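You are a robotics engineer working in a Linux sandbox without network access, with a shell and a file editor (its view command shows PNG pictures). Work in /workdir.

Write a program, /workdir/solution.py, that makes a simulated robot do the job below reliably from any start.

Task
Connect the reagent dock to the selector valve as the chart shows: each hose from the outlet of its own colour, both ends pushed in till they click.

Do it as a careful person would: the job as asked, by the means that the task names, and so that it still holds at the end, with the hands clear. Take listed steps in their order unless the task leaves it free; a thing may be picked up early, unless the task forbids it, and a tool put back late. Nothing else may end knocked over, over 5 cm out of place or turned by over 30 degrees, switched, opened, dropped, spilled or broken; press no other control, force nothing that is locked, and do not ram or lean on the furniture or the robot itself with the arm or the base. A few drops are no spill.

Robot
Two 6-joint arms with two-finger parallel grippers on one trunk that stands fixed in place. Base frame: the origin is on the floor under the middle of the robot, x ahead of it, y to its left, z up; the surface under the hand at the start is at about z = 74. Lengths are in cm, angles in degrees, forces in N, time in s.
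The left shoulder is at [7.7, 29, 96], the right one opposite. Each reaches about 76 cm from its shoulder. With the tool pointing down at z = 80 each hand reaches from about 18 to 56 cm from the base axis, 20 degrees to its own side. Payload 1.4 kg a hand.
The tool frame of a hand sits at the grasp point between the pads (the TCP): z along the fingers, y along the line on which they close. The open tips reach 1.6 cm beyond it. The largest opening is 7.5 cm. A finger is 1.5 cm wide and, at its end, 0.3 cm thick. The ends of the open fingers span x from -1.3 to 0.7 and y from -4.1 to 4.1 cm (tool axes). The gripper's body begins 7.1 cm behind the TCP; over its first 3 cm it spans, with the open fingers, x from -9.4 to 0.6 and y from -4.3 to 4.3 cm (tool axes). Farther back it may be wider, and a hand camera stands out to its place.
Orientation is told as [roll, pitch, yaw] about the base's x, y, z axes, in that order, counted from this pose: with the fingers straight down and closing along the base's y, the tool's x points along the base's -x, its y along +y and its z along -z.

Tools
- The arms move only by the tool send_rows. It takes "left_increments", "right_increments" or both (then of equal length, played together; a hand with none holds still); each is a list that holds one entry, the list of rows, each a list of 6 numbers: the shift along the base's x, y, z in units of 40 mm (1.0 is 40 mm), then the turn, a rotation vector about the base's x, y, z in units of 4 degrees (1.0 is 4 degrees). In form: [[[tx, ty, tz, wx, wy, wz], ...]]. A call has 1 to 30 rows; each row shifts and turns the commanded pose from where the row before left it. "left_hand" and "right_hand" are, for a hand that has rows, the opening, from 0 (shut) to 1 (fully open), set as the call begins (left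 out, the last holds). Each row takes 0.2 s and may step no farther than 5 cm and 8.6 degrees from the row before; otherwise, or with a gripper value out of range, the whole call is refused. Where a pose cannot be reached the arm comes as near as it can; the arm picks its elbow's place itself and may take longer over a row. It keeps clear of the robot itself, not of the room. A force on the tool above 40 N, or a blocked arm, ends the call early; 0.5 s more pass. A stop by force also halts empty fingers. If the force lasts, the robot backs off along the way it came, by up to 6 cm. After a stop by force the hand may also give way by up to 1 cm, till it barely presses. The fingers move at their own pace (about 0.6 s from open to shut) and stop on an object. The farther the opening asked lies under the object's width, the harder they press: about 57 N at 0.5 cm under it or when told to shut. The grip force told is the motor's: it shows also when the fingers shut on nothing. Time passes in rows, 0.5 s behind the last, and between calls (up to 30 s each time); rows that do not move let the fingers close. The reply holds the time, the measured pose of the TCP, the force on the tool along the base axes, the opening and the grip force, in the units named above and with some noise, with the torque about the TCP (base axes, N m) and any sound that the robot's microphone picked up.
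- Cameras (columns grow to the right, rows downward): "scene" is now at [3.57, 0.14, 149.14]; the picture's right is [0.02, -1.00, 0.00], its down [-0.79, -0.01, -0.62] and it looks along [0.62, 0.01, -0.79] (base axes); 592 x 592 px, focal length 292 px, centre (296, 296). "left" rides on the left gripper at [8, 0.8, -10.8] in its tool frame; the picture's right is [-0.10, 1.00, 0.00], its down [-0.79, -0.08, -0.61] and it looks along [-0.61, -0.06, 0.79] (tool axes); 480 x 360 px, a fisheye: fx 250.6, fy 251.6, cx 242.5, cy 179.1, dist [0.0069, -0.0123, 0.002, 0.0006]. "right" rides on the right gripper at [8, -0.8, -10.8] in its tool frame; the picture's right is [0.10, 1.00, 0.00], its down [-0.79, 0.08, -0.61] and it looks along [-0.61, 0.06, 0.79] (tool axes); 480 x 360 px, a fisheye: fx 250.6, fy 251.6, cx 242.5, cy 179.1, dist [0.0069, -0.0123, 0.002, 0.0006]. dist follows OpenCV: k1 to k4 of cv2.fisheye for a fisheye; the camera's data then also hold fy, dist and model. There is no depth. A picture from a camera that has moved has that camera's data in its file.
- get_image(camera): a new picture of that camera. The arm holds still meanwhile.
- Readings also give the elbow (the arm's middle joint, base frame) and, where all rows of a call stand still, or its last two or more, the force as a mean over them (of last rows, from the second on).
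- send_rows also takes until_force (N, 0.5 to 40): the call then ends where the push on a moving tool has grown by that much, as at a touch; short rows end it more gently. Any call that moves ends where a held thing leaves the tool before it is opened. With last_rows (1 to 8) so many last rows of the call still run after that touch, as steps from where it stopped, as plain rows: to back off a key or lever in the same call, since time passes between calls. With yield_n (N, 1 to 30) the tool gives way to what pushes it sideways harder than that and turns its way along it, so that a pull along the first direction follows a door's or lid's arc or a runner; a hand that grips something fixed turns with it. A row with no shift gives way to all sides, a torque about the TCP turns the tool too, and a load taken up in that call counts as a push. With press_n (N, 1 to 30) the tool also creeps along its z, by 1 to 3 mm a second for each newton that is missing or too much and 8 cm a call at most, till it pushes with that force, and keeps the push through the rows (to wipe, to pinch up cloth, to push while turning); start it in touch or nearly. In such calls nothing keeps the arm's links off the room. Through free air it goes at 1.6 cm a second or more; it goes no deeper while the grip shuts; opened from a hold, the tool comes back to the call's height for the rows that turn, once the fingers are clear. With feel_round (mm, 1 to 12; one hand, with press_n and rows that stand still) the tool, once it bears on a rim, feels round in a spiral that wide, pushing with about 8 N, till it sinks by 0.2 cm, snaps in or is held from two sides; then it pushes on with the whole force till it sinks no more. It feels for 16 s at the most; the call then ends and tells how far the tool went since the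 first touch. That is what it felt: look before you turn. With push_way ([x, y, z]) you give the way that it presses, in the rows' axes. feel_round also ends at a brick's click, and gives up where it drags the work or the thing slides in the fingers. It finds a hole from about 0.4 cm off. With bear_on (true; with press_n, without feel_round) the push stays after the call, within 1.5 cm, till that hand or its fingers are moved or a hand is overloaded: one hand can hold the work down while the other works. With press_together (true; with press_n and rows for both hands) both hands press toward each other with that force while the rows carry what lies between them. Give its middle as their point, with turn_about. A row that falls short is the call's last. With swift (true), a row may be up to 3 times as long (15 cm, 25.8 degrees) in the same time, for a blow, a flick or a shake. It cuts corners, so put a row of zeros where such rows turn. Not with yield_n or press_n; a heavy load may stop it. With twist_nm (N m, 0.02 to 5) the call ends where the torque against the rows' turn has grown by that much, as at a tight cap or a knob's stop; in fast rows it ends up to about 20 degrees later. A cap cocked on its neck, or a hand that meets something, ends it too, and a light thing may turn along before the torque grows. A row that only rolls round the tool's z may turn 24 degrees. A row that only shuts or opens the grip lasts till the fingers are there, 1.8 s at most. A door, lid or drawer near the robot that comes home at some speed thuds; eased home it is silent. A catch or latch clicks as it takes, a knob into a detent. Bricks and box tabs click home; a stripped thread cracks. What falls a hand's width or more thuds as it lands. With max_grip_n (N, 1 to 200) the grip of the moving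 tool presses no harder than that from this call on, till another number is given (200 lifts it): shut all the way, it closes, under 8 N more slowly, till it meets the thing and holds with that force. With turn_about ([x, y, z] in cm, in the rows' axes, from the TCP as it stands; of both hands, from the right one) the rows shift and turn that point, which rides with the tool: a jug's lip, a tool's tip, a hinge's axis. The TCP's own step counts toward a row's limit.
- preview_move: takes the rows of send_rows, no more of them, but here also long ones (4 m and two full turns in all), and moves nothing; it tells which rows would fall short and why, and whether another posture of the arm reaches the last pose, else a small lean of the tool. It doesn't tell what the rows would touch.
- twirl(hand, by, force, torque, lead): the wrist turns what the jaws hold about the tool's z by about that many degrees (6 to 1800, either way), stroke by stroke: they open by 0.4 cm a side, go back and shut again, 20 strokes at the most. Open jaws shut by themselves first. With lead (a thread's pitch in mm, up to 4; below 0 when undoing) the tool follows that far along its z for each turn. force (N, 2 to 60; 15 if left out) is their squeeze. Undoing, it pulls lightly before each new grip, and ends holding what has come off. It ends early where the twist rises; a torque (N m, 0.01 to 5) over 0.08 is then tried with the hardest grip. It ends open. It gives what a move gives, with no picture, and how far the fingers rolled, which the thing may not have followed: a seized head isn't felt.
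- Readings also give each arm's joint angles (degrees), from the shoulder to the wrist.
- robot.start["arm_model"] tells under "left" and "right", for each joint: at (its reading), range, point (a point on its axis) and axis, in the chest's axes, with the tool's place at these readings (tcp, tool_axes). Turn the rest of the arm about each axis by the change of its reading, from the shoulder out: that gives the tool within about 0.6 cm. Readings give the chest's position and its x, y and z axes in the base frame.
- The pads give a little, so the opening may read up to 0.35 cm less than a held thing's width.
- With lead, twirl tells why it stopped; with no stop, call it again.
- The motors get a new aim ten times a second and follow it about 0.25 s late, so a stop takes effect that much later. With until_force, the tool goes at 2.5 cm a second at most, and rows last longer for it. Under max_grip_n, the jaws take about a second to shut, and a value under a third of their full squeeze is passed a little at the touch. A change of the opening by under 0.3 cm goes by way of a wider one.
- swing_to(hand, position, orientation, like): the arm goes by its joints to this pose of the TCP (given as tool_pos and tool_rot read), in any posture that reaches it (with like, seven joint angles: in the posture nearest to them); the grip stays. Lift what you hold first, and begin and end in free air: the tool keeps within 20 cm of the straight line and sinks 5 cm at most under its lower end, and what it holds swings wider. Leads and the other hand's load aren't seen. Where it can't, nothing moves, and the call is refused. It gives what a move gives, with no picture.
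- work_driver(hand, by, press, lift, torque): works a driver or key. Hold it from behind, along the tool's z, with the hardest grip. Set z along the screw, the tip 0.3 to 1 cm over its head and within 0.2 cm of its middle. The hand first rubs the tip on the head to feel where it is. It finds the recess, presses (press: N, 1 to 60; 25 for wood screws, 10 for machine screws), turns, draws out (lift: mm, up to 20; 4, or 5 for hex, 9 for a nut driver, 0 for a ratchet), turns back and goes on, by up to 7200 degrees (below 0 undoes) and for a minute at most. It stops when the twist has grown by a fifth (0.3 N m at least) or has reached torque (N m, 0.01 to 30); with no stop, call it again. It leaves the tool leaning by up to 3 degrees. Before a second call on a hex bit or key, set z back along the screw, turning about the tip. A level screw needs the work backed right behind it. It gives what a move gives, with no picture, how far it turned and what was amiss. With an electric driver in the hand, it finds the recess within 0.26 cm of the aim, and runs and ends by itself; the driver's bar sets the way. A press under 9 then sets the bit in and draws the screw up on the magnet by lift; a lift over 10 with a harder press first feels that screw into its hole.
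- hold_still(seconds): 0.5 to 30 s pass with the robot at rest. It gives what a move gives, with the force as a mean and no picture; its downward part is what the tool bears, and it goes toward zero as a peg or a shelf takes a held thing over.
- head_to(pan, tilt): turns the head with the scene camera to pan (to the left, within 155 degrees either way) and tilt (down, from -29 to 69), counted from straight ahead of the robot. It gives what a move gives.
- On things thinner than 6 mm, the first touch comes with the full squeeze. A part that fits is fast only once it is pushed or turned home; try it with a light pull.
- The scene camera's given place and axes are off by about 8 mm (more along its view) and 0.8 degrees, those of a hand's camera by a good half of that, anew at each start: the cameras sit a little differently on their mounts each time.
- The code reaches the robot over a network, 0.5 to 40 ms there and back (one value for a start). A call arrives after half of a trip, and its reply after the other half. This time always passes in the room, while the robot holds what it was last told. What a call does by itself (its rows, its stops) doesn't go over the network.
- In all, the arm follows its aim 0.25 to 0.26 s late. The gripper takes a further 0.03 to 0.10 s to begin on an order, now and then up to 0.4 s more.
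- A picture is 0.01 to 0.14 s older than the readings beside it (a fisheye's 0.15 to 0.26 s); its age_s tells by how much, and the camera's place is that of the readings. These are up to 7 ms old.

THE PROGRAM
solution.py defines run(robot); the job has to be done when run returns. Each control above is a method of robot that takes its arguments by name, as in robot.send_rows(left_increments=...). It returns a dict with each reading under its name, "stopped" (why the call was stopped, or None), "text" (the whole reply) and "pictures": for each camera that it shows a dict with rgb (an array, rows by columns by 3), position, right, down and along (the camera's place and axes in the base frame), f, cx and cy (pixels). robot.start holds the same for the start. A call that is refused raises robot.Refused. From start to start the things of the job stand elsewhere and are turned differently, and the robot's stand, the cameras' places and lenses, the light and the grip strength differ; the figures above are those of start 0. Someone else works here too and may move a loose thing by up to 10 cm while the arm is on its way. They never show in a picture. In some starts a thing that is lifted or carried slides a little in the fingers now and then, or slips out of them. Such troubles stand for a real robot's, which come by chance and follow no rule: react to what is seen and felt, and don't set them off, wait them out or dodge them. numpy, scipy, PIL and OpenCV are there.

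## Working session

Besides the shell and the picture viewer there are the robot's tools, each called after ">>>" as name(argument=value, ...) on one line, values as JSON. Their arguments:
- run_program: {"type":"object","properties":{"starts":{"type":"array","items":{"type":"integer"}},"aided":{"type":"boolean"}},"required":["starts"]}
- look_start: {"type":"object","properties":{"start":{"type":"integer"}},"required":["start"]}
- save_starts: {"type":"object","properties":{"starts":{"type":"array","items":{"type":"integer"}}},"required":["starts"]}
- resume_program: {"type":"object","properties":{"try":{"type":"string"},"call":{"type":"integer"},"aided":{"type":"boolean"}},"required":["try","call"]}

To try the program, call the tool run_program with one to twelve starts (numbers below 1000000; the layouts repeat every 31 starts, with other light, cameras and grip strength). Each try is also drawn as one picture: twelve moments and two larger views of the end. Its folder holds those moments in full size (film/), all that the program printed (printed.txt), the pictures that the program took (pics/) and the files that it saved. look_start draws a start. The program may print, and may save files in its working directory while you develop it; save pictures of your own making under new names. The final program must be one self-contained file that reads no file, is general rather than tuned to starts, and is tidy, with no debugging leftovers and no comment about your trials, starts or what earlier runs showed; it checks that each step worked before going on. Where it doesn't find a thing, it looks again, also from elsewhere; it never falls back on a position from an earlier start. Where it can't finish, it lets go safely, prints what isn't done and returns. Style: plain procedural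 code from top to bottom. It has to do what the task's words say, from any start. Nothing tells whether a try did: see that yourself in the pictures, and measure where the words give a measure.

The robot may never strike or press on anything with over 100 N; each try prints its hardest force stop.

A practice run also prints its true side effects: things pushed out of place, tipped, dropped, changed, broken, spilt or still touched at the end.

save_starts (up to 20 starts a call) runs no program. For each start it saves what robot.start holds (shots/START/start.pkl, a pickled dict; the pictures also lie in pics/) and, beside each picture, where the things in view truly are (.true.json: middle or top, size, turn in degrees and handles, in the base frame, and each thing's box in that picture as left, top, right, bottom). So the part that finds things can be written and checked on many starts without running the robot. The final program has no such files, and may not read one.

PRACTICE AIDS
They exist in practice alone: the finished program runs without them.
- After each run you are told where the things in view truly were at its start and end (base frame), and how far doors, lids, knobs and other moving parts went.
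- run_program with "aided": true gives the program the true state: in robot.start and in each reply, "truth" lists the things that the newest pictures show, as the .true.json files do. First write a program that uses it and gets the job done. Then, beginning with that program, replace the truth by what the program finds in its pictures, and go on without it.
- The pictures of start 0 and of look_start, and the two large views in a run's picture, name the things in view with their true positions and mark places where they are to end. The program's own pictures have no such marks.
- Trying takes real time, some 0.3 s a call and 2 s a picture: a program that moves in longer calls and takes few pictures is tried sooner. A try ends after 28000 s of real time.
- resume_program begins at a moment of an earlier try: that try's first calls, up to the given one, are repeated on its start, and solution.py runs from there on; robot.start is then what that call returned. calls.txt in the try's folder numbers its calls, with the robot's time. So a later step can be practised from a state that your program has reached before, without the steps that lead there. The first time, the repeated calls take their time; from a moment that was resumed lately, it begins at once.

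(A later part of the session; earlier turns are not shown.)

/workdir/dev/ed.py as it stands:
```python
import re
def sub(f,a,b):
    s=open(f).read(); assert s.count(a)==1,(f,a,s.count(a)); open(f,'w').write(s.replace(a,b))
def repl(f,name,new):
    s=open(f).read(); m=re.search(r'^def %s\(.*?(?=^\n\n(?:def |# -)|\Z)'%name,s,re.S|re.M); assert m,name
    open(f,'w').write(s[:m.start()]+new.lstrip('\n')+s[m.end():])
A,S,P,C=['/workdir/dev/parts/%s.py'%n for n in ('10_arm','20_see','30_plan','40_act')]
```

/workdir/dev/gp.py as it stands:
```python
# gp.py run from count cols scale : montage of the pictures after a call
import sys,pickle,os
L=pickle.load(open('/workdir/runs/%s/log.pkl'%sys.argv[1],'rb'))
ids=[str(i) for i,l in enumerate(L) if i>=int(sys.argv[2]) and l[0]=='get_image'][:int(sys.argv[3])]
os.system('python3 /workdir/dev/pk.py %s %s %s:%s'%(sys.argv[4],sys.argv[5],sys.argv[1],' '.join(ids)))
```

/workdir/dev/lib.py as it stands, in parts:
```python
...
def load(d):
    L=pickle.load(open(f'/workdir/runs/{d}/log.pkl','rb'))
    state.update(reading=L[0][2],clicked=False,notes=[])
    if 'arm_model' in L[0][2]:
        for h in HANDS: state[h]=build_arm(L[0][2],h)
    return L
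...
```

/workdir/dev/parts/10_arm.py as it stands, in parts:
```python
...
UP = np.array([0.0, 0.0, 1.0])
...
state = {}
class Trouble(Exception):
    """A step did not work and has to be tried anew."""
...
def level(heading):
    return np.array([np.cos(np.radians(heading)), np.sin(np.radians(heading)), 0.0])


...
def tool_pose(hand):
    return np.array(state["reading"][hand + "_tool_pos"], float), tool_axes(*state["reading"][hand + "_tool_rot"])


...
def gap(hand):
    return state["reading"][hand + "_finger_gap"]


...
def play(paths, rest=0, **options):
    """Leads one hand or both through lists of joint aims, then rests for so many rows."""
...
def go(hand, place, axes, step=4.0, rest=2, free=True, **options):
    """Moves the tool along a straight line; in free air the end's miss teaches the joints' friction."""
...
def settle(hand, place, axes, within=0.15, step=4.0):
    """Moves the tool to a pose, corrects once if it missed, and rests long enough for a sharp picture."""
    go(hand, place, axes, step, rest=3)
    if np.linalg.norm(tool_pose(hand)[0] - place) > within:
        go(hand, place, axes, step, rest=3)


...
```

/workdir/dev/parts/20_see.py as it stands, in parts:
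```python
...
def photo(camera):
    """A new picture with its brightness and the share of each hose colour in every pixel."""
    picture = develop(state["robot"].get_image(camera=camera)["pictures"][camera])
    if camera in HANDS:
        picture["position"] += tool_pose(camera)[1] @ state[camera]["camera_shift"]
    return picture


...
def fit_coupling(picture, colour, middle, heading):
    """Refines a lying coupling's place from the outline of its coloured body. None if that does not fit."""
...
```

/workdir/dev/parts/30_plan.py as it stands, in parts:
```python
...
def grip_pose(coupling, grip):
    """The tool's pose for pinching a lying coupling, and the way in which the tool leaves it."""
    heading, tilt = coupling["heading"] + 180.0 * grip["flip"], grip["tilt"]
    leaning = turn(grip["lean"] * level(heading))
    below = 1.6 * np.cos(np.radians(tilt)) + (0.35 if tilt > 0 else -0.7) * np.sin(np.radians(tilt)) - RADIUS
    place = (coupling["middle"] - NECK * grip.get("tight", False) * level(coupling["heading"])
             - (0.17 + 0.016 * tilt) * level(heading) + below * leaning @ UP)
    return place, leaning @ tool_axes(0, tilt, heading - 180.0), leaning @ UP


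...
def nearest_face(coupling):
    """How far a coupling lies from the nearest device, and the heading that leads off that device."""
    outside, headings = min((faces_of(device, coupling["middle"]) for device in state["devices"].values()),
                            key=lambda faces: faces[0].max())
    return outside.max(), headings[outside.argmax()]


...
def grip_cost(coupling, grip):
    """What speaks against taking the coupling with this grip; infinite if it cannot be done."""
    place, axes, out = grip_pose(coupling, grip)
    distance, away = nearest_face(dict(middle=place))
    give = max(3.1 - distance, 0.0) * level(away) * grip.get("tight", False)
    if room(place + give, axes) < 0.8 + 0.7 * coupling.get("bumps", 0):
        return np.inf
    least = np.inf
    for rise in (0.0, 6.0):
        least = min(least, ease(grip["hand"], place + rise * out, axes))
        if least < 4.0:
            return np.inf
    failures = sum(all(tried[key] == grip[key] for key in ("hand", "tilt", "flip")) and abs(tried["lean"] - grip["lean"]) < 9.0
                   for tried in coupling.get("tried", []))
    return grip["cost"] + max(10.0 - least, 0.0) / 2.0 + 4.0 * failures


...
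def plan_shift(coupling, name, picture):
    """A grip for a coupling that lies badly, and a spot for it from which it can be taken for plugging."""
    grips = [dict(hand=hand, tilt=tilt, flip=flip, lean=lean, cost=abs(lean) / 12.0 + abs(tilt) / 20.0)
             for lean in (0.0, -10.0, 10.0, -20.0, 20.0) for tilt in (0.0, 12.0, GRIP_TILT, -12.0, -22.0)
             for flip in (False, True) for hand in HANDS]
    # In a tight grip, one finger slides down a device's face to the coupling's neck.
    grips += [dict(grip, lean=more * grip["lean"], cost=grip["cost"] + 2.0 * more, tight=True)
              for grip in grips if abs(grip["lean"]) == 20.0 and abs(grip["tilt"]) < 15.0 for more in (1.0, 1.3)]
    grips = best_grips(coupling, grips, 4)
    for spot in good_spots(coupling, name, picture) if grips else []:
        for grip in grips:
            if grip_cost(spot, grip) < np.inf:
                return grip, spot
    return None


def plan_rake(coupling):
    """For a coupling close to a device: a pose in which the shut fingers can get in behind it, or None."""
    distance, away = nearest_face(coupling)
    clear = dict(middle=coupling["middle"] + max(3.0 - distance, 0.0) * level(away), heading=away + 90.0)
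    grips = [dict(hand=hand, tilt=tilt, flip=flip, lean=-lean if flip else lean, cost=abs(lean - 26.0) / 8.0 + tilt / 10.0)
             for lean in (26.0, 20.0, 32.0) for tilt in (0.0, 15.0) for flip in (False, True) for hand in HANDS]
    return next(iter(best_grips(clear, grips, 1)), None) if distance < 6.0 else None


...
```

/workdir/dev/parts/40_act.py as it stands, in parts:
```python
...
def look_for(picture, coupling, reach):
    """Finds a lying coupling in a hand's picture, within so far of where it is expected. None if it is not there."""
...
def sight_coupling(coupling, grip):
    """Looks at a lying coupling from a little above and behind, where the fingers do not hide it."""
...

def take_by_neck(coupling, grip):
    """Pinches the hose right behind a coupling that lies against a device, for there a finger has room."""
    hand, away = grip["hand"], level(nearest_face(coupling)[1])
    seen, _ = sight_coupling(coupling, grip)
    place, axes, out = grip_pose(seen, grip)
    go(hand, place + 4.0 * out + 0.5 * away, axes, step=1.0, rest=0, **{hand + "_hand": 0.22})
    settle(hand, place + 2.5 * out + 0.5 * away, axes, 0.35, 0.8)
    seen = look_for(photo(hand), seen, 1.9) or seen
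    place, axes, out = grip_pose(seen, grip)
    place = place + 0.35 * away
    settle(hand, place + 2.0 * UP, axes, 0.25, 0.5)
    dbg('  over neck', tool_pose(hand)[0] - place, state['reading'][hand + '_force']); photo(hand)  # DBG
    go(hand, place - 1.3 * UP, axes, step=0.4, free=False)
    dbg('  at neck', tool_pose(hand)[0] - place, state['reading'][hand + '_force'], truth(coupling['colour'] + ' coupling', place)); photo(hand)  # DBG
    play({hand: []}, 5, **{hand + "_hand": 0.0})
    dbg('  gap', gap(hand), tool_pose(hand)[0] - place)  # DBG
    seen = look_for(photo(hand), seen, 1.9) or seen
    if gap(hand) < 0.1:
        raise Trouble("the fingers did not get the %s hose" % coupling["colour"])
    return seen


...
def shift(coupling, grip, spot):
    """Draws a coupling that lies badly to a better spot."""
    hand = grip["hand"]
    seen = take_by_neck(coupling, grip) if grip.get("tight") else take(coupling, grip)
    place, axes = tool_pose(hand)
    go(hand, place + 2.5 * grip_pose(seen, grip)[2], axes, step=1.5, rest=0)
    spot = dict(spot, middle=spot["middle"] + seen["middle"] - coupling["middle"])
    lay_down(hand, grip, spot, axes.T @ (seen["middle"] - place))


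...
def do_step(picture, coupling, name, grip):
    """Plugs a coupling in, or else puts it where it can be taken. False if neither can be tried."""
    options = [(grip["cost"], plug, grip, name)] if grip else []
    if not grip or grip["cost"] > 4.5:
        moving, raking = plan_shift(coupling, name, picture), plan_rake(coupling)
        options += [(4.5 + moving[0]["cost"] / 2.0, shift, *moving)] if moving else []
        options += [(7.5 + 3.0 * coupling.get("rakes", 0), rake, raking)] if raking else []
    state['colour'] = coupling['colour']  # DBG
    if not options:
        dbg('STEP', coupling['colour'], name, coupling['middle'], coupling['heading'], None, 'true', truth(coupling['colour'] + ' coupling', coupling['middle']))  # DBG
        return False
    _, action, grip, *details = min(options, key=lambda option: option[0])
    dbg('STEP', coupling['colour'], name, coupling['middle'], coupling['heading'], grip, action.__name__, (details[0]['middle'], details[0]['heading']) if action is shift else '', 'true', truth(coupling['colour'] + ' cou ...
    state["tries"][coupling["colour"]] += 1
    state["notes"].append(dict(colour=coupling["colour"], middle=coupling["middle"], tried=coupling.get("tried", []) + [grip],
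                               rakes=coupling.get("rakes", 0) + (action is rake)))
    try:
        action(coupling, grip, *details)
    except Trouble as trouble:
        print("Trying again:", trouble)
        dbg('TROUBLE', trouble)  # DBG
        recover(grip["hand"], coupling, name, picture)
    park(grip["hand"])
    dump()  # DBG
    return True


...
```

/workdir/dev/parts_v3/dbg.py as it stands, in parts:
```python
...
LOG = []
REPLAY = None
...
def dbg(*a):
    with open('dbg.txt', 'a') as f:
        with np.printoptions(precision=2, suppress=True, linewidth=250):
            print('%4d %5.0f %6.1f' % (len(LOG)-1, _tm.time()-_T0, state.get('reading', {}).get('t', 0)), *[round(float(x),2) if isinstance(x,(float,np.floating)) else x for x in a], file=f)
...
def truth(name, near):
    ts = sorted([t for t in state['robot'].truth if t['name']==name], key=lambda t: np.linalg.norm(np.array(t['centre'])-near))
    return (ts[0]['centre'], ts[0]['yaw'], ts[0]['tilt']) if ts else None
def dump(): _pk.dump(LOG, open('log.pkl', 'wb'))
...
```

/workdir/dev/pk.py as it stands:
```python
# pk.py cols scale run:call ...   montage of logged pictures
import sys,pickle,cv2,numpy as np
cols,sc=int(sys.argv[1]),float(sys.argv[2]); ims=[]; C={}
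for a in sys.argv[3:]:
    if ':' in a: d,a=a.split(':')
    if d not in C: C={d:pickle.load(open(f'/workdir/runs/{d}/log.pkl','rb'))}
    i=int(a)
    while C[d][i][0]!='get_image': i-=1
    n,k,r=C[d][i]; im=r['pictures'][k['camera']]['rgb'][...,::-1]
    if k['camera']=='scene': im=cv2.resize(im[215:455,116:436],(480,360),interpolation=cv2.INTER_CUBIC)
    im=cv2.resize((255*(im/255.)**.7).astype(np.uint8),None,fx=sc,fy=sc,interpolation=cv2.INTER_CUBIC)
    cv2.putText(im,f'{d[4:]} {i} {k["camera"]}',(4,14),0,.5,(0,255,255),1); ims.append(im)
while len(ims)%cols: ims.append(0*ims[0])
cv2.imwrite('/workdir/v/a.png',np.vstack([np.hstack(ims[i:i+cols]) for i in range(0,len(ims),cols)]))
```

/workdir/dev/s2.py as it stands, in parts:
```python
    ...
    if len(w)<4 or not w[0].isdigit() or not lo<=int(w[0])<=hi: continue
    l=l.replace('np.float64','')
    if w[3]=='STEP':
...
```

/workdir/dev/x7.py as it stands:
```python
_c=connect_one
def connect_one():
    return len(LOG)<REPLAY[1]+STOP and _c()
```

View /workdir/v/a.png

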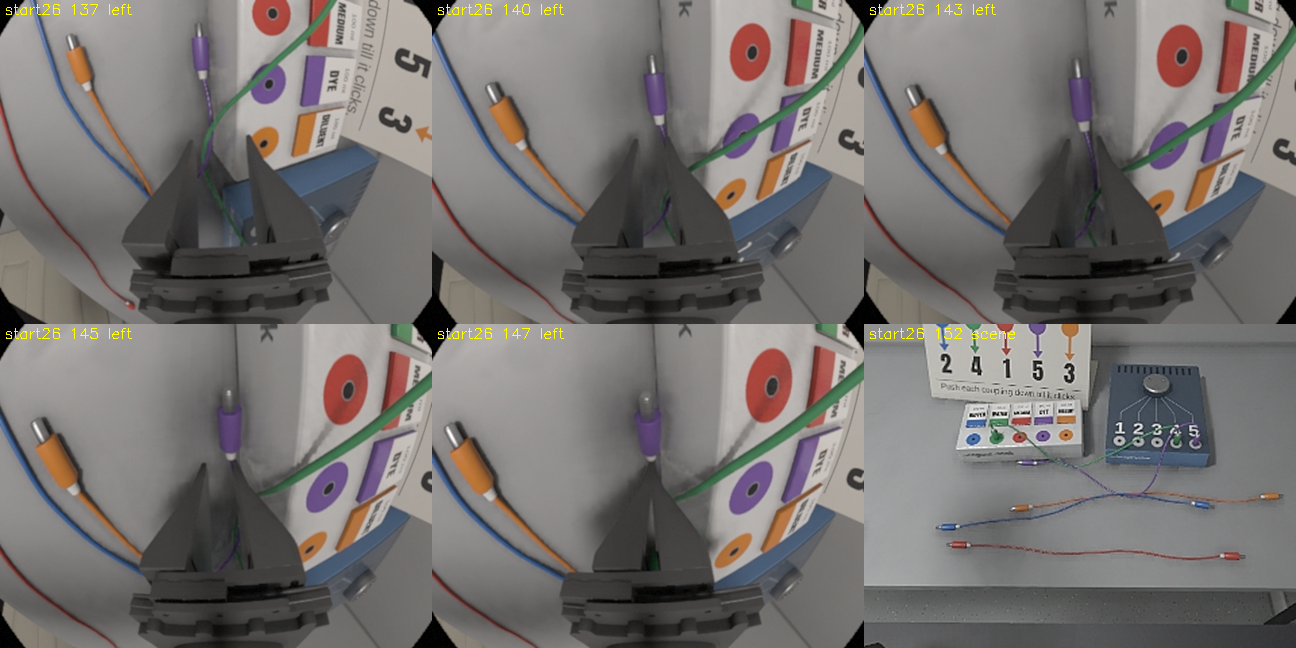

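```bash
cd /workdir; ls runs | sed 's/_start.*//' | sort | uniq -c | tail -14 | tr '\n' ' '; cat > dev/drag.py <<'EOF'
import glob,re,pickle,numpy as np,sys
rows=[]
for d in sorted(sum([glob.glob('/workdir/runs/%s_*'%r) for r in sys.argv[1:]],[])):
    try: L=pickle.load(open(d+'/log.pkl','rb'))
    except Exception: continue
    sc=[i for i,l in enumerate(L) if l[0]=='get_image' and l[1]['camera']=='scene']
    done={}
    for l in open(d+'/dbg.txt'):
        w=l.split()
        if len(w)<5: continue
        if w[3]=='STEP': i0=int(w[0]); col=w[4]; name=w[5]; m=[float(x) for x in re.findall(r'-?\d+\.?\d*',l[l.index('['):])[:4]]
        if w[3]=='plugged':
            done[col]=done.get(col,0)+1
            if done[col]>1: continue
            nx=[i for i in sc if i>int(w[0])]
            if not nx: continue
            g=lambda i:[np.array(t['centre']+[t['yaw']]) for t in L[i][2].get('truth',[]) if t['name']==col+' coupling']
            a,b=g(i0),g(nx[0])
            if len(a)<2 or len(b)<2: continue
            a.sort(key=lambda p:np.linalg.norm(p[:2]-m[:2])); b.sort(key=lambda p:-p[2])
            xs=[t['centre'][0] for t in L[0][2].get('truth',[]) if t['name']=='reagent dock']
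            rows.append((d[14:],col,name,a[0],a[1],b[0],b[1]))
pickle.dump(rows,open('/tmp/drag.pkl','wb')); print(len(rows))
EOF
python3 dev/drag.py 030 031 032 033 034 035 036 037; python3 - <<'EOF'
import pickle,numpy as np
R=pickle.load(open('/tmp/drag.pkl','rb'))
out=[]
for d,c,n,t,f,p,g in R:
    away=(f-p)[:2]; dist=np.linalg.norm(away); drag=dist-44
    pred=f[:2]-max(drag,0)*away/dist
    gap0=p[0]-2.8-f[0]; gap1=p[0]-2.8-g[0]
    out.append((gap1,'%-12s %s %s taken %4.0f,%4.0f free %4.0f,%4.0f port %4.0f,%4.0f drag %5.1f moved %5.1f,%5.1f predx %4.1f gap %4.1f>%4.1f'%(d,c[:3],n[0],*t[:2],*f[:2],*p[:2],drag,*(g-f)[:2],pred[0]-f[0],gap0,gap1),drag,(g-f)[0],pred[0]-f[0],p[0]-t[0],np.linalg.norm((g-f)[:2])))
for o in sorted(out)[:26]: print(o[1])
a=np.array([o[2:] for o in out])
for lo,hi in ((-50,-15),(-15,-10),(-10,-5),(-5,0),(0,5),(5,10),(10,40)):
    s=a[(a[:,0]>=lo)&(a[:,0]<hi)]
    if len(s): print(lo,hi,len(s),'dx pct',np.percentile(s[:,1],[10,50,90,100]).round(1),'dx-pred',np.percentile(s[:,1]-s[:,2],[10,50,90,100]).round(1),'moved',np.percentile(s[:,4],[10,50,90]).round(1))
EOF
```

```text
      1 030       1 031       4 032       3 033       3 034      12 035       1 036      12 037       1 038       1 039       4 040       3 041       1 042       1 043 120
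037_start24  red d taken   35,  42 free   53,   2 port   54,  30 drag -16.0 moved  -0.1, -0.4 predx  0.0 gap -1.6>-1.5
035_start22  blu d taken   34,  47 free   46,  -4 port   48,  34 drag  -5.5 moved   0.0, -0.2 predx  0.0 gap -0.8>-0.8
035_start24  red d taken   36,  42 free   52,  -1 port   54,  30 drag -13.3 moved  -0.2, -0.5 predx  0.0 gap -0.9>-0.7
035_start26  pur v taken   35, -30 free   51,  20 port   54, -18 drag  -6.1 moved  -0.1, -1.0 predx  0.0 gap -0.1> 0.0
036_start26  pur v taken   35, -30 free   51,  20 port   54, -18 drag  -6.0 moved  -0.1, -1.2 predx  0.0 gap -0.1> 0.0
037_start23  pur d taken   46,  34 free   52, -20 port   54,  15 drag  -9.4 moved  -0.1,  1.1 predx  0.0 gap  0.0> 0.1
037_start26  pur v taken   34, -30 free   51,  19 port   54, -18 drag  -6.5 moved  -0.1, -0.9 predx  0.0 gap  0.0> 0.1
035_start13  pur d taken   42,  52 free   44,  -2 port   49,  26 drag -14.8 moved   1.8,  2.8 predx  0.0 gap  2.3> 0.5
035_start9   pur d taken   35,  42 free   43, -12 port   48,  20 drag -11.4 moved  -0.2,  1.7 predx  0.0 gap  1.8> 2.0
037_start25  pur d taken   40,  37 free   43, -17 port   48,  20 drag  -6.3 moved  -0.2,  2.2 predx  0.0 gap  2.1> 2.3
035_start2   pur d taken   42,  31 free   42, -24 port   48,  11 drag  -8.6 moved   0.7,  0.8 predx  0.0 gap  3.2> 2.5
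037_start28  ora d taken   36,  45 free   41,  -8 port   49,  16 drag -19.1 moved   2.1, -1.1 predx  0.0 gap  5.1> 3.0
037_start17  pur d taken   40,  39 free   44, -16 port   50,  19 drag  -8.8 moved  -0.2,  0.8 predx  0.0 gap  3.0> 3.2
037_start24  pur d taken   48,  38 free   48, -17 port   54,  24 drag  -2.6 moved   0.0,  2.8 predx  0.0 gap  3.2> 3.2
035_start24  pur d taken   46,  40 free   48, -14 port   54,  24 drag  -5.0 moved  -0.1,  2.2 predx  0.0 gap  3.2> 3.3
037_start15  pur d taken   36,  35 free   42, -17 port   50,   8 drag -17.7 moved   1.6, -0.7 predx  0.0 gap  4.9> 3.3
037_start28  pur d taken   40,  45 free   43,  -9 port   49,  21 drag -12.8 moved   0.4,  1.9 predx  0.0 gap  3.7> 3.3
035_start10  pur d taken   43,  51 free   47,  -4 port   54,  25 drag -14.8 moved   0.8,  0.9 predx  0.0 gap  4.4> 3.6
035_start7   pur d taken   41,  51 free   46,  -3 port   51,  25 drag -15.6 moved  -0.9,  2.7 predx  0.0 gap  3.0> 3.9
037_start20  pur v taken   42, -25 free   46,  28 port   51, -17 drag   1.2 moved  -1.7, -0.9 predx  0.1 gap  2.2> 3.9
035_start5   pur d taken   40,  30 free   42, -22 port   48,  10 drag -11.9 moved  -0.9, -2.1 predx  0.0 gap  3.1> 4.0
037_start27  pur v taken   36, -34 free   47,  20 port   53, -19 drag  -5.4 moved  -1.0, -1.3 predx  0.0 gap  3.4> 4.4
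037_start14  pur d taken   45,  39 free   46, -15 port   54,  15 drag -12.9 moved   0.7,  1.9 predx  0.0 gap  5.2> 4.5
037_start19  pur d taken   46,  27 free   45, -27 port   53,  11 drag  -4.9 moved  -0.1,  1.5 predx  0.0 gap  4.9> 5.0
035_start21  pur d taken   41,  42 free   41, -11 port   50,  19 drag -12.7 moved   0.9,  1.4 predx  0.0 gap  6.0> 5.1
037_start28  gre v taken   36, -21 free   40,  33 port   48,  -5 drag  -5.0 moved  -0.7, -2.0 predx  0.0 gap  5.0> 5.7
-50 -15 9 dx pct [-1.1 -0.1  2.3  3.2] dx-pred [-1.1 -0.1  2.3  3.2] moved [0.8 1.7 2.9]
-15 -10 21 dx pct [-1.3  0.1  1.8  3.4] dx-pred [-1.3  0.1  1.8  3.4] moved [1.1 1.8 3.3]
-10 -5 39 dx pct [-2.3 -0.5  0.3  1.3] dx-pred [-2.3 -0.5  0.3  1.3] moved [1.1 2.  3.8]
-5 0 26 dx pct [-1.6 -0.6  0.   0.8] dx-pred [-1.6 -0.6  0.   0.8] moved [1.3 2.  2.6]
0 5 21 dx pct [-0.8 -0.5  0.2  1.2] dx-pred [-1.6 -0.8 -0.5 -0.3] moved [1.5 2.7 3.9]
5 10 4 dx pct [-1.5 -0.1  2.4  3.2] dx-pred [-3.5 -1.7  0.2  0.6] moved [ 8.1  8.6 10. ]
```

```bash
cd /workdir; cat > /tmp/e.py <<'EOF'
exec(open('/workdir/dev/ed.py').read())
sub(P,'NECK * grip.get("tight", False) * level','NECK * (grip.get("tight") == "neck") * level')
sub(P,'level(away) * grip.get("tight", False)','level(away) * ("tight" in grip)')
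sub(P,'''    # In a tight grip, one finger slides down a device's face to the coupling's neck.
    grips += [dict(grip, lean=more * grip["lean"], cost=grip["cost"] + 2.0 * more, tight=True)
              for grip in grips if abs(grip["lean"]) == 20.0 and abs(grip["tilt"]) < 15.0 for more in (1.0, 1.3)]
''','''    # In a tight grip, one finger slides down a device's face to get behind the coupling or its hose.
    grips += [dict(grip, lean=more * grip["lean"], cost=grip["cost"] + extra, tight=part)
              for grip in grips if abs(grip["lean"]) == 20.0 and abs(grip["tilt"]) < 15.0
              for part, more, extra in (("body", 1.3, 2.0), ("body", 1.0, 3.0), ("neck", 1.3, 4.0), ("neck", 1.0, 5.0))]
''')
sub(P,'''all(tried[key] == grip[key] for key in ("hand", "tilt", "flip")) and abs(tried["lean"] - grip["lean"]) < 9.0
                   for tried in coupling.get("tried", []))''','''all(tried.get(key) == grip.get(key) for key in ("hand", "tilt", "flip", "tight"))
                   and abs(tried["lean"] - grip["lean"]) < 9.0 for tried in coupling.get("tried", []))''')
repl(P,'plan_rake','')
repl(C,'rake','')
repl(C,'take_by_neck','''def take_at_face(coupling, grip):
    """Pinches a coupling that lies against a device, or the hose right behind it."""
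    hand, away = grip["hand"], level(nearest_face(coupling)[1])
    seen, _ = sight_coupling(coupling, grip)
    place, axes, out = grip_pose(seen, grip)
    opening = 2.0 if grip["tight"] == "body" else 1.5
    go(hand, place + 4.5 * out + 0.7 * away, axes, step=1.0, rest=0, **{hand + "_hand": opening / 7.5})
    settle(hand, place + 2.8 * out + 0.5 * away, axes, 0.35, 0.8)
    seen = look_for(photo(hand), seen, 1.9) or seen
    place, axes, out = grip_pose(seen, grip)
    place = place + 0.3 * away
    settle(hand, place + 2.6 * UP, axes, 0.25, 0.5)
    dbg('  over', tool_pose(hand)[0] - place, state['reading'][hand + '_force']); photo(hand)  # DBG
    go(hand, place - 1.0 * UP, axes, step=0.4, free=False)
    dbg('  at', tool_pose(hand)[0] - place, state['reading'][hand + '_force'], truth(coupling['colour'] + ' coupling', place)); photo(hand)  # DBG
    play({hand: []}, 5, **{hand + "_hand": 0.0})
    dbg('  gap', gap(hand), tool_pose(hand)[0] - place)  # DBG
    seen = look_for(photo(hand), seen, 1.9) or seen
    if gap(hand) < 0.1:
        go(hand, tool_pose(hand)[0] + 3.0 * out + away, axes, step=1.5)
        raise Trouble("the fingers did not get behind the %s coupling" % coupling["colour"])
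    return seen
''')
sub(C,'take_by_neck(coupling, grip) if grip.get("tight") else','take_at_face(coupling, grip) if "tight" in grip else')
sub(C,'''        moving, raking = plan_shift(coupling, name, picture), plan_rake(coupling)
''','''        moving = plan_shift(coupling, name, picture)
''')
sub(C,'''        options += [(7.5 + 3.0 * coupling.get("rakes", 0), rake, raking)] if raking else []
''','')
sub(C,'''    state["notes"].append(dict(colour=coupling["colour"], middle=coupling["middle"], tried=coupling.get("tried", []) + [grip],
                               rakes=coupling.get("rakes", 0) + (action is rake)))
''','''    state["notes"].append(dict(colour=coupling["colour"], middle=coupling["middle"], tried=coupling.get("tried", []) + [grip]))
''')
import re
for f in (P,C):
    s=open(f).read(); s=re.sub(r'\n{4,}','\n\n\n',s); open(f,'w').write(s)
EOF
python3 /tmp/e.py; cat > dev/oldfit.sh <<'EOF'
# build with the v3 coupling fit up to the replayed call: oldfit.sh run call stop
cd /workdir; dev/mk.sh "REPLAY=('runs/$1',$2);STOP=$3" "$(cat dev/x7.py)" '_fc=fit_coupling' "$(sed -n '/^def fit_coupling/,/^def fingertip_ray/p' dev/parts_v3/20_see.py | head -n -1 | sed 's/def fit_coupling/def _fc_old/')" 'def fit_coupling(*a): return (_fc_old if len(LOG)<=REPLAY[1] else _fc)(*a)'
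EOF
bash dev/oldfit.sh 037_start26 133 45
```

```text
built
```

>>> resume_program(try="037_start26", call=133, aided=true)

```text
start 26: the program ran to its end; ended at 278 s after 53 calls; force stops 0; side effects: none; picture: runs/044_start26/film.png
truly, at the start (base frame, cm): blue hose middle [37.3, 7.3, 74.4]; blue coupling middle [37.0, 34.5, 74.7], turned 1.0 degrees; blue coupling middle [43.3, -18.5, 75.1], turned 30.0 degrees; green hose middle [43.5, 3.0, 74.2]; green coupling middle [43.8, 30.3, 74.7], turned 1.0 degrees; green coupling middle [43.8, -24.2, 74.7], turned 7.0 degrees; red hose middle [31.4, 3.8, 74.3]; red coupling middle [32.6, 31.1, 74.7], turned -1.0 degrees; red coupling middle [30.6, -23.4, 74.6], turned -2.0 degrees; purple hose middle [41.5, -3.8, 74.3]; purple coupling middle [47.1, 21.8, 74.7], turned 13.0 degrees; purple coupling middle [35.1, -29.8, 74.6], turned -4.0 degrees; orange hose middle [41.8, -7.3, 74.4]; orange coupling middle [40.8, 20.0, 74.7], turned 1.0 degrees; orange coupling middle [43.8, -34.4, 74.6], turned 4.0 degrees; reagent dock middle [58.5, 21.4, 77.3], turned -92.0 degrees
truly, at the end (base frame, cm): blue hose middle [43.6, 8.1, 74.5]; blue coupling middle [36.3, 34.0, 74.6], turned -167.0 degrees; blue coupling middle [42.3, -17.8, 74.7], turned 161.0 degrees; green hose middle [52.0, 7.0, 80.8]; green coupling middle [54.4, 26.7, 81.4], turned -160.0 degrees; green coupling middle [53.9, -13.9, 81.4], turned -161.0 degrees; red hose middle [31.4, 3.8, 74.3]; red coupling middle [32.7, 31.1, 74.7], turned -1.0 degrees; red coupling middle [30.6, -23.4, 74.6], turned -2.0 degrees; purple hose middle [49.1, 0.1, 78.2]; purple coupling middle [38.7, 19.3, 74.7], turned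 -113.0 degrees; purple coupling middle [53.7, -18.1, 81.4], turned 110.0 degrees; orange hose middle [45.9, -6.5, 74.3]; orange coupling middle [42.1, 20.0, 74.6], turned 19.0 degrees; orange coupling middle [43.7, -33.4, 74.6], turned -7.0 degrees; head block middle [35.0, 57.6, 74.7], turned -90.0 degrees
Not done: the blue hose is not in the dock.
Not done: the blue hose is not in the valve.
Not done: the red hose is not in the dock.
Not done: the red hose is not in the valve.
Not done: the purple hose is not in the dock.
Not done: the orange hose is not in the dock.
Not done: the orange hose is not in the valve.
```

```bash
cd /workdir; awk '$1>=133' runs/044_start26/dbg.txt | cut -c1-230 | grep -v "follow\|feel" | sed 's/np.float64//g; s/array//g'| head -20; python3 dev/s2.py 044_start26 133 999; python3 dev/gp.py 044_start26 135 6 3 0.8
```

```text
 134    39  184.0 STEP purple dock [51.55 17.5  74.7 ] 94.98 {'hand': 'left', 'tilt': 0.0, 'flip': False, 'lean': -26.0, 'cost': 3.666666666666667, 'tight': 'body'} shift (([43.8, 22.8, 74.7]), 96.09262203154529) true ([50.8,
 137    46  217.0   look (([50.58, 19.46, 74.3 ]), 93) agree 1.0 true ([50.8, 18.4, 74.9], 177.0, 78)
 140    50  220.4   look (([50.87, 19.34, 74.3 ]), 94) agree 1.0 true ([50.8, 18.4, 74.9], 177.0, 78)
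 142    57  224.0   over [-0.31  0.03  2.47] [-11.3, 2.2, 3.5]
 144    65  226.9   at [-0.29  0.05 -0.1 ] [-5.2, 0.1, 12.3] ([50.8, 18.9, 74.6], -177.0, 90)
 146    72  228.7   gap 1.03 [0.08 0.06 0.07]
 147    74  228.7   look (([50.92, 20.05, 74.3 ]), 95) agree 0.83 true ([50.9, 19.0, 74.7], -177.0, 90)
 150    87  232.5     down 1.7 -0.03 [ 0.41 -0.29  0.  ] [1.5, -0.1, 4.0]
 151    92  233.8     down 0.7 -0.04 [ 0.25 -0.01  0.  ] [1.3, -1.0, 2.9]
 152    96  234.9     down 0.0 0.07 [-0.01  0.06  0.  ] [0.6, -0.9, 4.4]
 153    99  235.8     down -0.4 0.41 [0.36 0.1  0.  ] [0.9, -0.6, 7.3]
 159   114  243.3 STEP purple dock [48.05 23.   74.7 ] 112.11 {'hand': 'left', 'tilt': -22.0, 'flip': False, 'lean': -10.0, 'cost': 1.9333333333333336} shift (([35.8, 20.8, 74.7]), 128.83273190029783) true ([47.2, 24.2, 74.6]
 162   120  251.4   look (([46.62, 24.8 , 74.3 ]), 112) agree 1.0 true ([47.2, 24.2, 74.6], -160.0, 90)
 162   120  251.4   rooms [1.6, 1.6]
 165   124  254.3   look (([46.88, 25.05, 74.3 ]), 113) agree 0.97 true ([47.2, 24.2, 74.6], -160.0, 90)
 166   125  255.7     down 1.7 0.36 [ 0.41 -0.14  0.06] [-8.4, -1.2, 3.3]
 167   126  257.0     down 0.7 0.34 [0.03 0.09 0.01] [-0.3, -1.8, 3.5]
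 168   127  258.1     down 0.0 0.24 [-0.21  0.02 -0.03] [-1.1, 0.9, 3.1]
 169   128  259.2     down -0.4 0.43 [-0.2   0.03 -0.03] [-1.1, -0.9, 6.4]
 171   131  260.1   look (([47.02, 25.06, 74.3 ]), 113) agree 0.77 true ([47.2, 24.2, 74.6], -160.0, 90)
== 044_start26 
134 pur d 52,18 h95 z74.9 shift l t0 l-26T >44,23 h96
159 pur d 48,23 h112 shift l t-22 l-10 >36,21 h129
```

View /workdir/v/a.png

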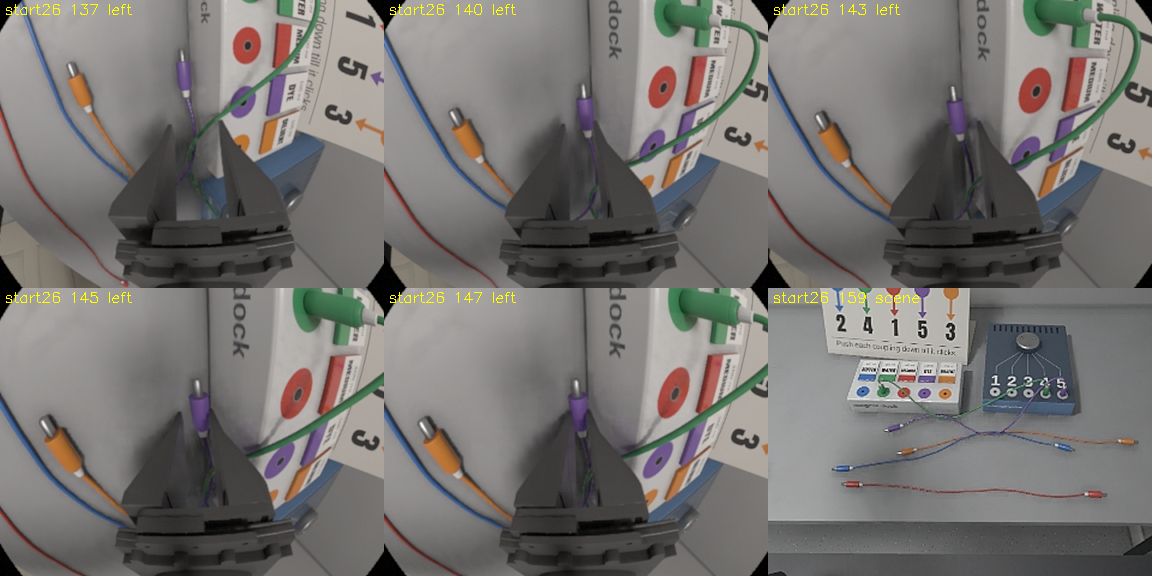

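```bash
cd /workdir; ls; ls dev; ls dev/parts; wc -l dev/parts/*; cat dev/mk.sh; cp -r dev/parts dev/parts_v4
```

```text
__pycache__
dev
pics
runs
shots
solution.py
start0
v
base0.py
cam.py
col.py
drag.py
e1.py
e2.py
e3.py
e4.py
e5.py
ed.py
ehead.py
feel.py
gp.py
kin.py
lag.py
lay.py
lay2.py
lib.py
mk.sh
mont.py
oldfit.sh
parts
parts_v1
parts_v2
parts_v3
pk.py
reach.py
rp.py
rp2.py
s2.py
sm.sh
t1.py
t10.py
t11.py
t12.py
t13.py
t14.py
t15.py
t16.py
t17.py
t18.py
t19.py
t2.py
t3.py
t4.py
t5.py
t6.py
t7.py
t8.py
t9.py
tr.py
x1.py
x2.py
x3.py
x4.py
x5.py
x6.py
x7.py
zs.py
10_arm.py
20_see.py
30_plan.py
40_act.py
dbg.py
  287 dev/parts/10_arm.py
  368 dev/parts/20_see.py
  226 dev/parts/30_plan.py
  553 dev/parts/40_act.py
   30 dev/parts/dbg.py
 1464 total
#!/bin/bash
# dev build; extra python lines as arguments
cd /workdir; cat dev/parts/[0-9]*.py dev/parts/dbg.py > solution.py; for l in "$@"; do echo "$l" >> solution.py; done; python3 -m py_compile solution.py && echo built
```

```bash
cd /workdir; cat dev/parts/00*.py dev/parts/10_arm.py
```

```text
import cv2
import numpy as np
from scipy.ndimage import map_coordinates
from scipy.optimize import least_squares, linear_sum_assignment
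from scipy.spatial.transform import Rotation

# Lengths are in cm, angles in degrees, forces in N.
UP = np.array([0.0, 0.0, 1.0])
HANDS = ("left", "right")
SIDE = {"left": 1.0, "right": -1.0}
JOINTS = [0, 1, 3, 4, 5, 6]                                   # the joints that move
STIFFNESS = np.array([80.0, 80.0, 80.0, 10.0, 10.0, 10.0])    # N m per radian
DEAD_BAND = np.array([0.3, 1.4, 1.0, 1.25, 0.85, 0.85])        # how far friction makes a joint trail

TABLE = 74.0
TOP = 80.2                                                    # the top of the dock and of the valve
COLOURS = {"blue": (220, 22, 0.45), "green": (136, 35, 0.32), "red": (1, 11, 0.55),    # hue, its tolerance,
           "purple": (262, 22, 0.28), "orange": (24, 11, 0.5)}                         # vividness
DEVICES = {"dock": dict(pitch=5.3, radius=1.58, front=2.8, depth=13.5, width=28.0),
           "valve": dict(pitch=4.3, radius=1.32, front=2.8, depth=28.0, width=23.0)}
RADIUS, BODY, NOSE = 0.7, 3.0, 1.2                            # a coupling's coloured body and its metal nose
SEEN_RADIUS, SEEN_BODY = 0.68, 2.9                            # how large its colour shows in a picture
NECK = 2.8                                                    # how far behind its middle the hose leaves its collar
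FINGERTIP = np.array([0.7, 0.0, 1.6])                         # the fingers' corner that the camera sees (tool axes)
HOSE_REACH = 45.0                                             # how far from its port a free end can lie
PARK_PITCH = -15.0
CARTRIDGE = 4.36                                              # the width of a cartridge in the dock
TRIES = 16                                                    # the most steps spent on one hose
GRIP_TILT = 27.0                                              # the fingers point this far toward a held nose
CLEAR = 91.0                                                  # the height at which a hand passes over everything
PARK = {"left": np.array([26.0, 38.0, 108.0]), "right": np.array([26.0, -32.0, 108.0])}

state = {}


class Trouble(Exception):
    """A step did not work and has to be tried anew."""


# ---------------------------------------------------------------- geometry

def unit(v):
    v = np.asarray(v, float)
    return v / (np.linalg.norm(v, axis=-1, keepdims=True) + 1e-12)


def turn(vector):
    return cv2.Rodrigues(np.radians(np.asarray(vector, float)))[0]


def turn_vector(matrix):
    return Rotation.from_matrix(matrix).as_rotvec(degrees=True)


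def tool_axes(roll, pitch, yaw):
    return turn([0, 0, yaw]) @ turn([0, pitch, 0]) @ turn([roll, 0, 0]) @ np.diag([-1.0, 1.0, -1.0])


def level(heading):
    return np.array([np.cos(np.radians(heading)), np.sin(np.radians(heading)), 0.0])


def heading_of(v):
    return float(np.degrees(np.arctan2(v[1], v[0])))


def wrap(angle):
    return (angle + 180.0) % 360.0 - 180.0


# ---------------------------------------------------------------- the arms

def build_arm(start, hand):
    model = start["arm_model"][hand]
    chest = np.array(start["chest position"], float)
    u, _, vt = np.linalg.svd(np.array(model["tool_axes"], float).T)
    arm = {key: np.array(model[key], float)[JOINTS] for key in ("at", "range", "point", "axis")}
    arm.update(point=arm["point"] + chest, axis=unit(arm["axis"]), tcp=np.array(model["tcp"]) + chest,
               axes=u @ vt, aim=arm["at"].copy(), band=np.array([DEAD_BAND, DEAD_BAND]), camera_shift=np.zeros(3),
               port_miss=np.array([-0.3, 0.0]), plugged=0)
    return arm


def forward(hand, q):
    """The tool's place, its axes and the Jacobian (cm and radians, per radian) at these joint angles."""
    arm = state[hand]
    axes, shift, points, pivots = np.eye(3), np.zeros(3), [], []
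    for point, axis, angle in zip(arm["point"], arm["axis"], q - arm["at"]):
        points.append(axes @ point + shift)
        pivots.append(axes @ axis)
        step = turn(axis * angle)
        shift, axes = axes @ (point - step @ point) + shift, axes @ step
    place = axes @ arm["tcp"] + shift
    pivots = np.array(pivots)
    return place, axes @ arm["axes"], np.vstack([np.cross(pivots, place - np.array(points)).T, pivots.T])


def inverse(hand, place, axes, seed=None, margin=0.0, lever=20.0):
    """Joint angles for a tool pose, and by how much they miss it; a turn counts as its way at the lever's end."""
    arm = state[hand]
    low, high = arm["range"][:, 0] + margin, arm["range"][:, 1] - margin
    q = np.clip(arm["at"] if seed is None else seed, low, high)
    weight = np.array([1.0, 1.0, 1.0, lever, lever, lever])
    best, least = q, np.inf
    for _ in range(40):
        now, now_axes, jacobian = forward(hand, q)
        error = np.r_[place - now, np.radians(turn_vector(axes @ now_axes.T))] * weight
        miss = float(np.linalg.norm(error))
        if miss < least:
            best, least = q, miss
        jacobian = jacobian * weight[:, None]
        descent = jacobian.T @ error
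        jacobian[:, ((q <= low) & (descent < 0)) | ((q >= high) & (descent > 0))] = 0.0
        step = np.degrees(np.linalg.solve(jacobian.T @ jacobian + (0.5 + 2.0 * miss) * np.eye(6), jacobian.T @ error))
        if miss < 1e-3 or np.abs(step).max() < 1e-3:
            break
        q = np.clip(q + step * min(1.0, 25.0 / np.abs(step).max()), low, high)
    return best, least


def nearest(hand, place, axes, seed):
    """Joint angles for a tool pose; where it is out of reach, its place counts for more than its axes."""
    q, miss = inverse(hand, place, axes, seed, 1.0)
    return q if miss < 0.2 else inverse(hand, place, axes, q, 1.0, 4.0)[0]


def tool_pose(hand):
    return np.array(state["reading"][hand + "_tool_pos"], float), tool_axes(*state["reading"][hand + "_tool_rot"])


def joints(hand):
    return np.array(state["reading"][hand + "_joint angles"], float)[JOINTS]


def posture(hand):
    """The joint angles at which the arm's model has the tool where it is read."""
    return inverse(hand, *tool_pose(hand), joints(hand))[0]


def gap(hand):
    return state["reading"][hand + "_finger_gap"]


def take_reply(reply):
    state["reading"] = reply
    heard = [line for line in reply["text"].lower().splitlines() if line.startswith("heard")]
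    state["clicked"] |= any("snap" in line or "click" in line for line in heard)
    return reply


def rows_through(hand, aims):
    """Rows that lead the commanded pose through these joint angles."""
    rows = []
    place, axes, _ = forward(hand, state[hand]["aim"])
    for q in aims:
        next_place, next_axes, _ = forward(hand, q)
        shift, spin = next_place - place, turn_vector(next_axes @ axes.T)
        count = int(np.ceil(max(np.linalg.norm(shift) / 4.9, np.linalg.norm(spin) / 8.5, 1e-6)))
        rows += [[float(v) for v in np.r_[shift, spin] / 4.0 / count]] * count
        place, axes = next_place, next_axes
    return rows


def play(paths, rest=0, **options):
    """Leads one hand or both through lists of joint aims, then rests for so many rows."""
    rows = {hand: rows_through(hand, aims) for hand, aims in paths.items()}
    count = max(len(r) for r in rows.values()) + rest
    for first in range(0, count, 30):
        chunk = {hand + "_increments": [(r + [[0.0] * 6] * (count - len(r)))[first:first + 30]]
                 for hand, r in rows.items()}
        reply = take_reply(state["robot"].send_rows(**chunk, **options))
        if reply["stopped"]:
            for hand in paths:
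                state[hand]["aim"] = posture(hand)
            raise Trouble("the arm was stopped: " + reply["stopped"])
    for hand, aims in paths.items():
        if len(aims):
            state[hand]["aim"] = np.array(aims[-1])


def line_to(hand, place, axes, seed, step=4.0):
    """Joint angles along a straight line from the pose at the seed angles."""
    start, start_axes, _ = forward(hand, seed)
    spin = turn_vector(axes @ start_axes.T)
    count = int(np.ceil(max(np.linalg.norm(place - start) / step, np.linalg.norm(spin) / 8.0, 1e-6)))
    path = []
    for part in np.arange(1, count + 1) / count:
        seed = nearest(hand, start + part * (place - start), turn(spin * part) @ start_axes, seed)
        path.append(seed)
    return path


def with_lead(hand, start, path):
    """Adds to each joint angle the lead that friction will take off it."""
    arm = state[hand]
    aims = []
    for before, q in zip([start] + path[:-1], path):
        way = np.clip((q - before) / 0.12, -1.0, 1.0)
        aim = q + way * np.where(way > 0, arm["band"][0], arm["band"][1])
        aims.append(np.clip(aim, arm["range"][:, 0] + 0.3, arm["range"][:, 1] - 0.3))
    return aims


def go(hand, place, axes, step=4.0, rest=2, free=True, **options):
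    """Moves the tool along a straight line; in free air the end's miss teaches the joints' friction."""
    arm = state[hand]
    start = posture(hand)
    path = line_to(hand, place, axes, start, step)
    play({hand: with_lead(hand, start, path)}, rest, **options)
    if free and rest >= 2:
        now = posture(hand)
        last = path[-1] - ([start] + path)[-2]
        for j in np.nonzero(np.abs(last) > 0.12)[0]:
            way = 0 if last[j] > 0 else 1
            short = (path[-1][j] - now[j]) * np.sign(last[j])
            arm["band"][way, j] = np.clip(arm["band"][way, j] + 0.7 * short, 0.2 * DEAD_BAND[j], 2.0 * DEAD_BAND[j])


def settle(hand, place, axes, within=0.15, step=4.0):
    """Moves the tool to a pose, corrects once if it missed, and rests long enough for a sharp picture."""
    go(hand, place, axes, step, rest=3)
    if np.linalg.norm(tool_pose(hand)[0] - place) > within:
        go(hand, place, axes, step, rest=3)


def sweep_to(hand, place, axes, **options):
    """Moves through free air by the joints, which keeps them within their ranges while the tool turns far."""
    start = posture(hand)
    end = nearest(hand, place, axes, None)
    from_place = forward(hand, start)[0]
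    count = int(np.ceil(max(np.linalg.norm(place - from_place) / 3.5, np.abs(end - start).max() / 6.0, 1e-6)))
    path = []
    for part in np.arange(1, count + 1) / count:
        q = start + part * (end - start)
        at, at_axes, _ = forward(hand, q)
        sag = from_place[2] + part * (place[2] - from_place[2]) - at[2]
        path.append(nearest(hand, at + sag * UP, at_axes, q) if sag > 0.5 else q)
    places = np.array([forward(hand, q)[0] for q in path])
    if np.linalg.norm(places[-1] - place) > 2.0 or places[:, 2].min() < min(from_place[2], place[2]) - 1.5:
        raise Trouble("the %s arm has no free way to its next pose" % hand)
    play({hand: with_lead(hand, start, path)}, **options)


def push_lead(hand, q, force, at):
    """How far the soft joints must be led on for the tool to push with this force at this point (tool axes)."""
    _, axes, jacobian = forward(hand, q)
    return np.degrees(jacobian.T @ np.r_[force, np.cross(axes @ at, force)] / 100.0 / STIFFNESS)


def touch_down(hand, place, axes, out):
    """Lowers the tool to a place that should lie just under the table's top, and on till it meets something."""
    height = (tool_pose(hand)[0] - place) @ out
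    borne, lead = None, np.zeros(3)
    for above in [*np.arange(0.7, height - 0.4, 1.0)[::-1], 0.0, -0.4, -0.8, -1.2]:
        go(hand, place + lead + above * out, axes, step=0.6, rest=1, free=False)
        force = state["reading"][hand + "_force"][2]
        off = tool_pose(hand)[0] - place - above * out
        held_up, astray = off @ out, off - (off @ out) * out
        dbg('    down', above, held_up, astray, state['reading'][hand + '_force'])  # DBG
        if held_up + (force - (force if borne is None else borne)) / 25.0 > (0.35 if above <= 0 else 1.0):
            return
        borne = force if borne is None else borne
        lead = lead - np.clip(np.linalg.norm(astray) - 0.2, 0.0, 0.6) * unit(astray)


def park(hand):
    """Takes the hand out of the scene camera's view; this also renews the knowledge of its commanded pose."""
    place, axes = PARK[hand], tool_axes(0, PARK_PITCH, 0)
    for _ in range(3):
        now, now_axes = tool_pose(hand)
        try:
            if now[2] < CLEAR:
                go(hand, now + (CLEAR - now[2]) * UP, now_axes, rest=0)
            sweep_to(hand, place - UP, axes, rest=1)
            break
        except Trouble as trouble:
            print("On the way aside:", trouble)
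            dbg('TROUBLE park', trouble)  # DBG
            go(hand, tool_pose(hand)[0] + 2.0 * UP - 2.0 * now_axes[:, 2], now_axes, **{hand + "_hand": 0.7})
    aim, _ = inverse(hand, place, axes)
    try:
        take_reply(state["robot"].swing_to(hand=hand, position=place.tolist(), orientation=[0.0, PARK_PITCH, 0.0],
                                           like=np.insert(aim, 2, 0.0).round(1).tolist()))
        state[hand]["aim"] = aim
    except state["robot"].Refused:
        dbg('  swing refused')  # DBG
        sweep_to(hand, place, axes, rest=2)cat: 'dev/parts/00*.py': No such file or directory
```

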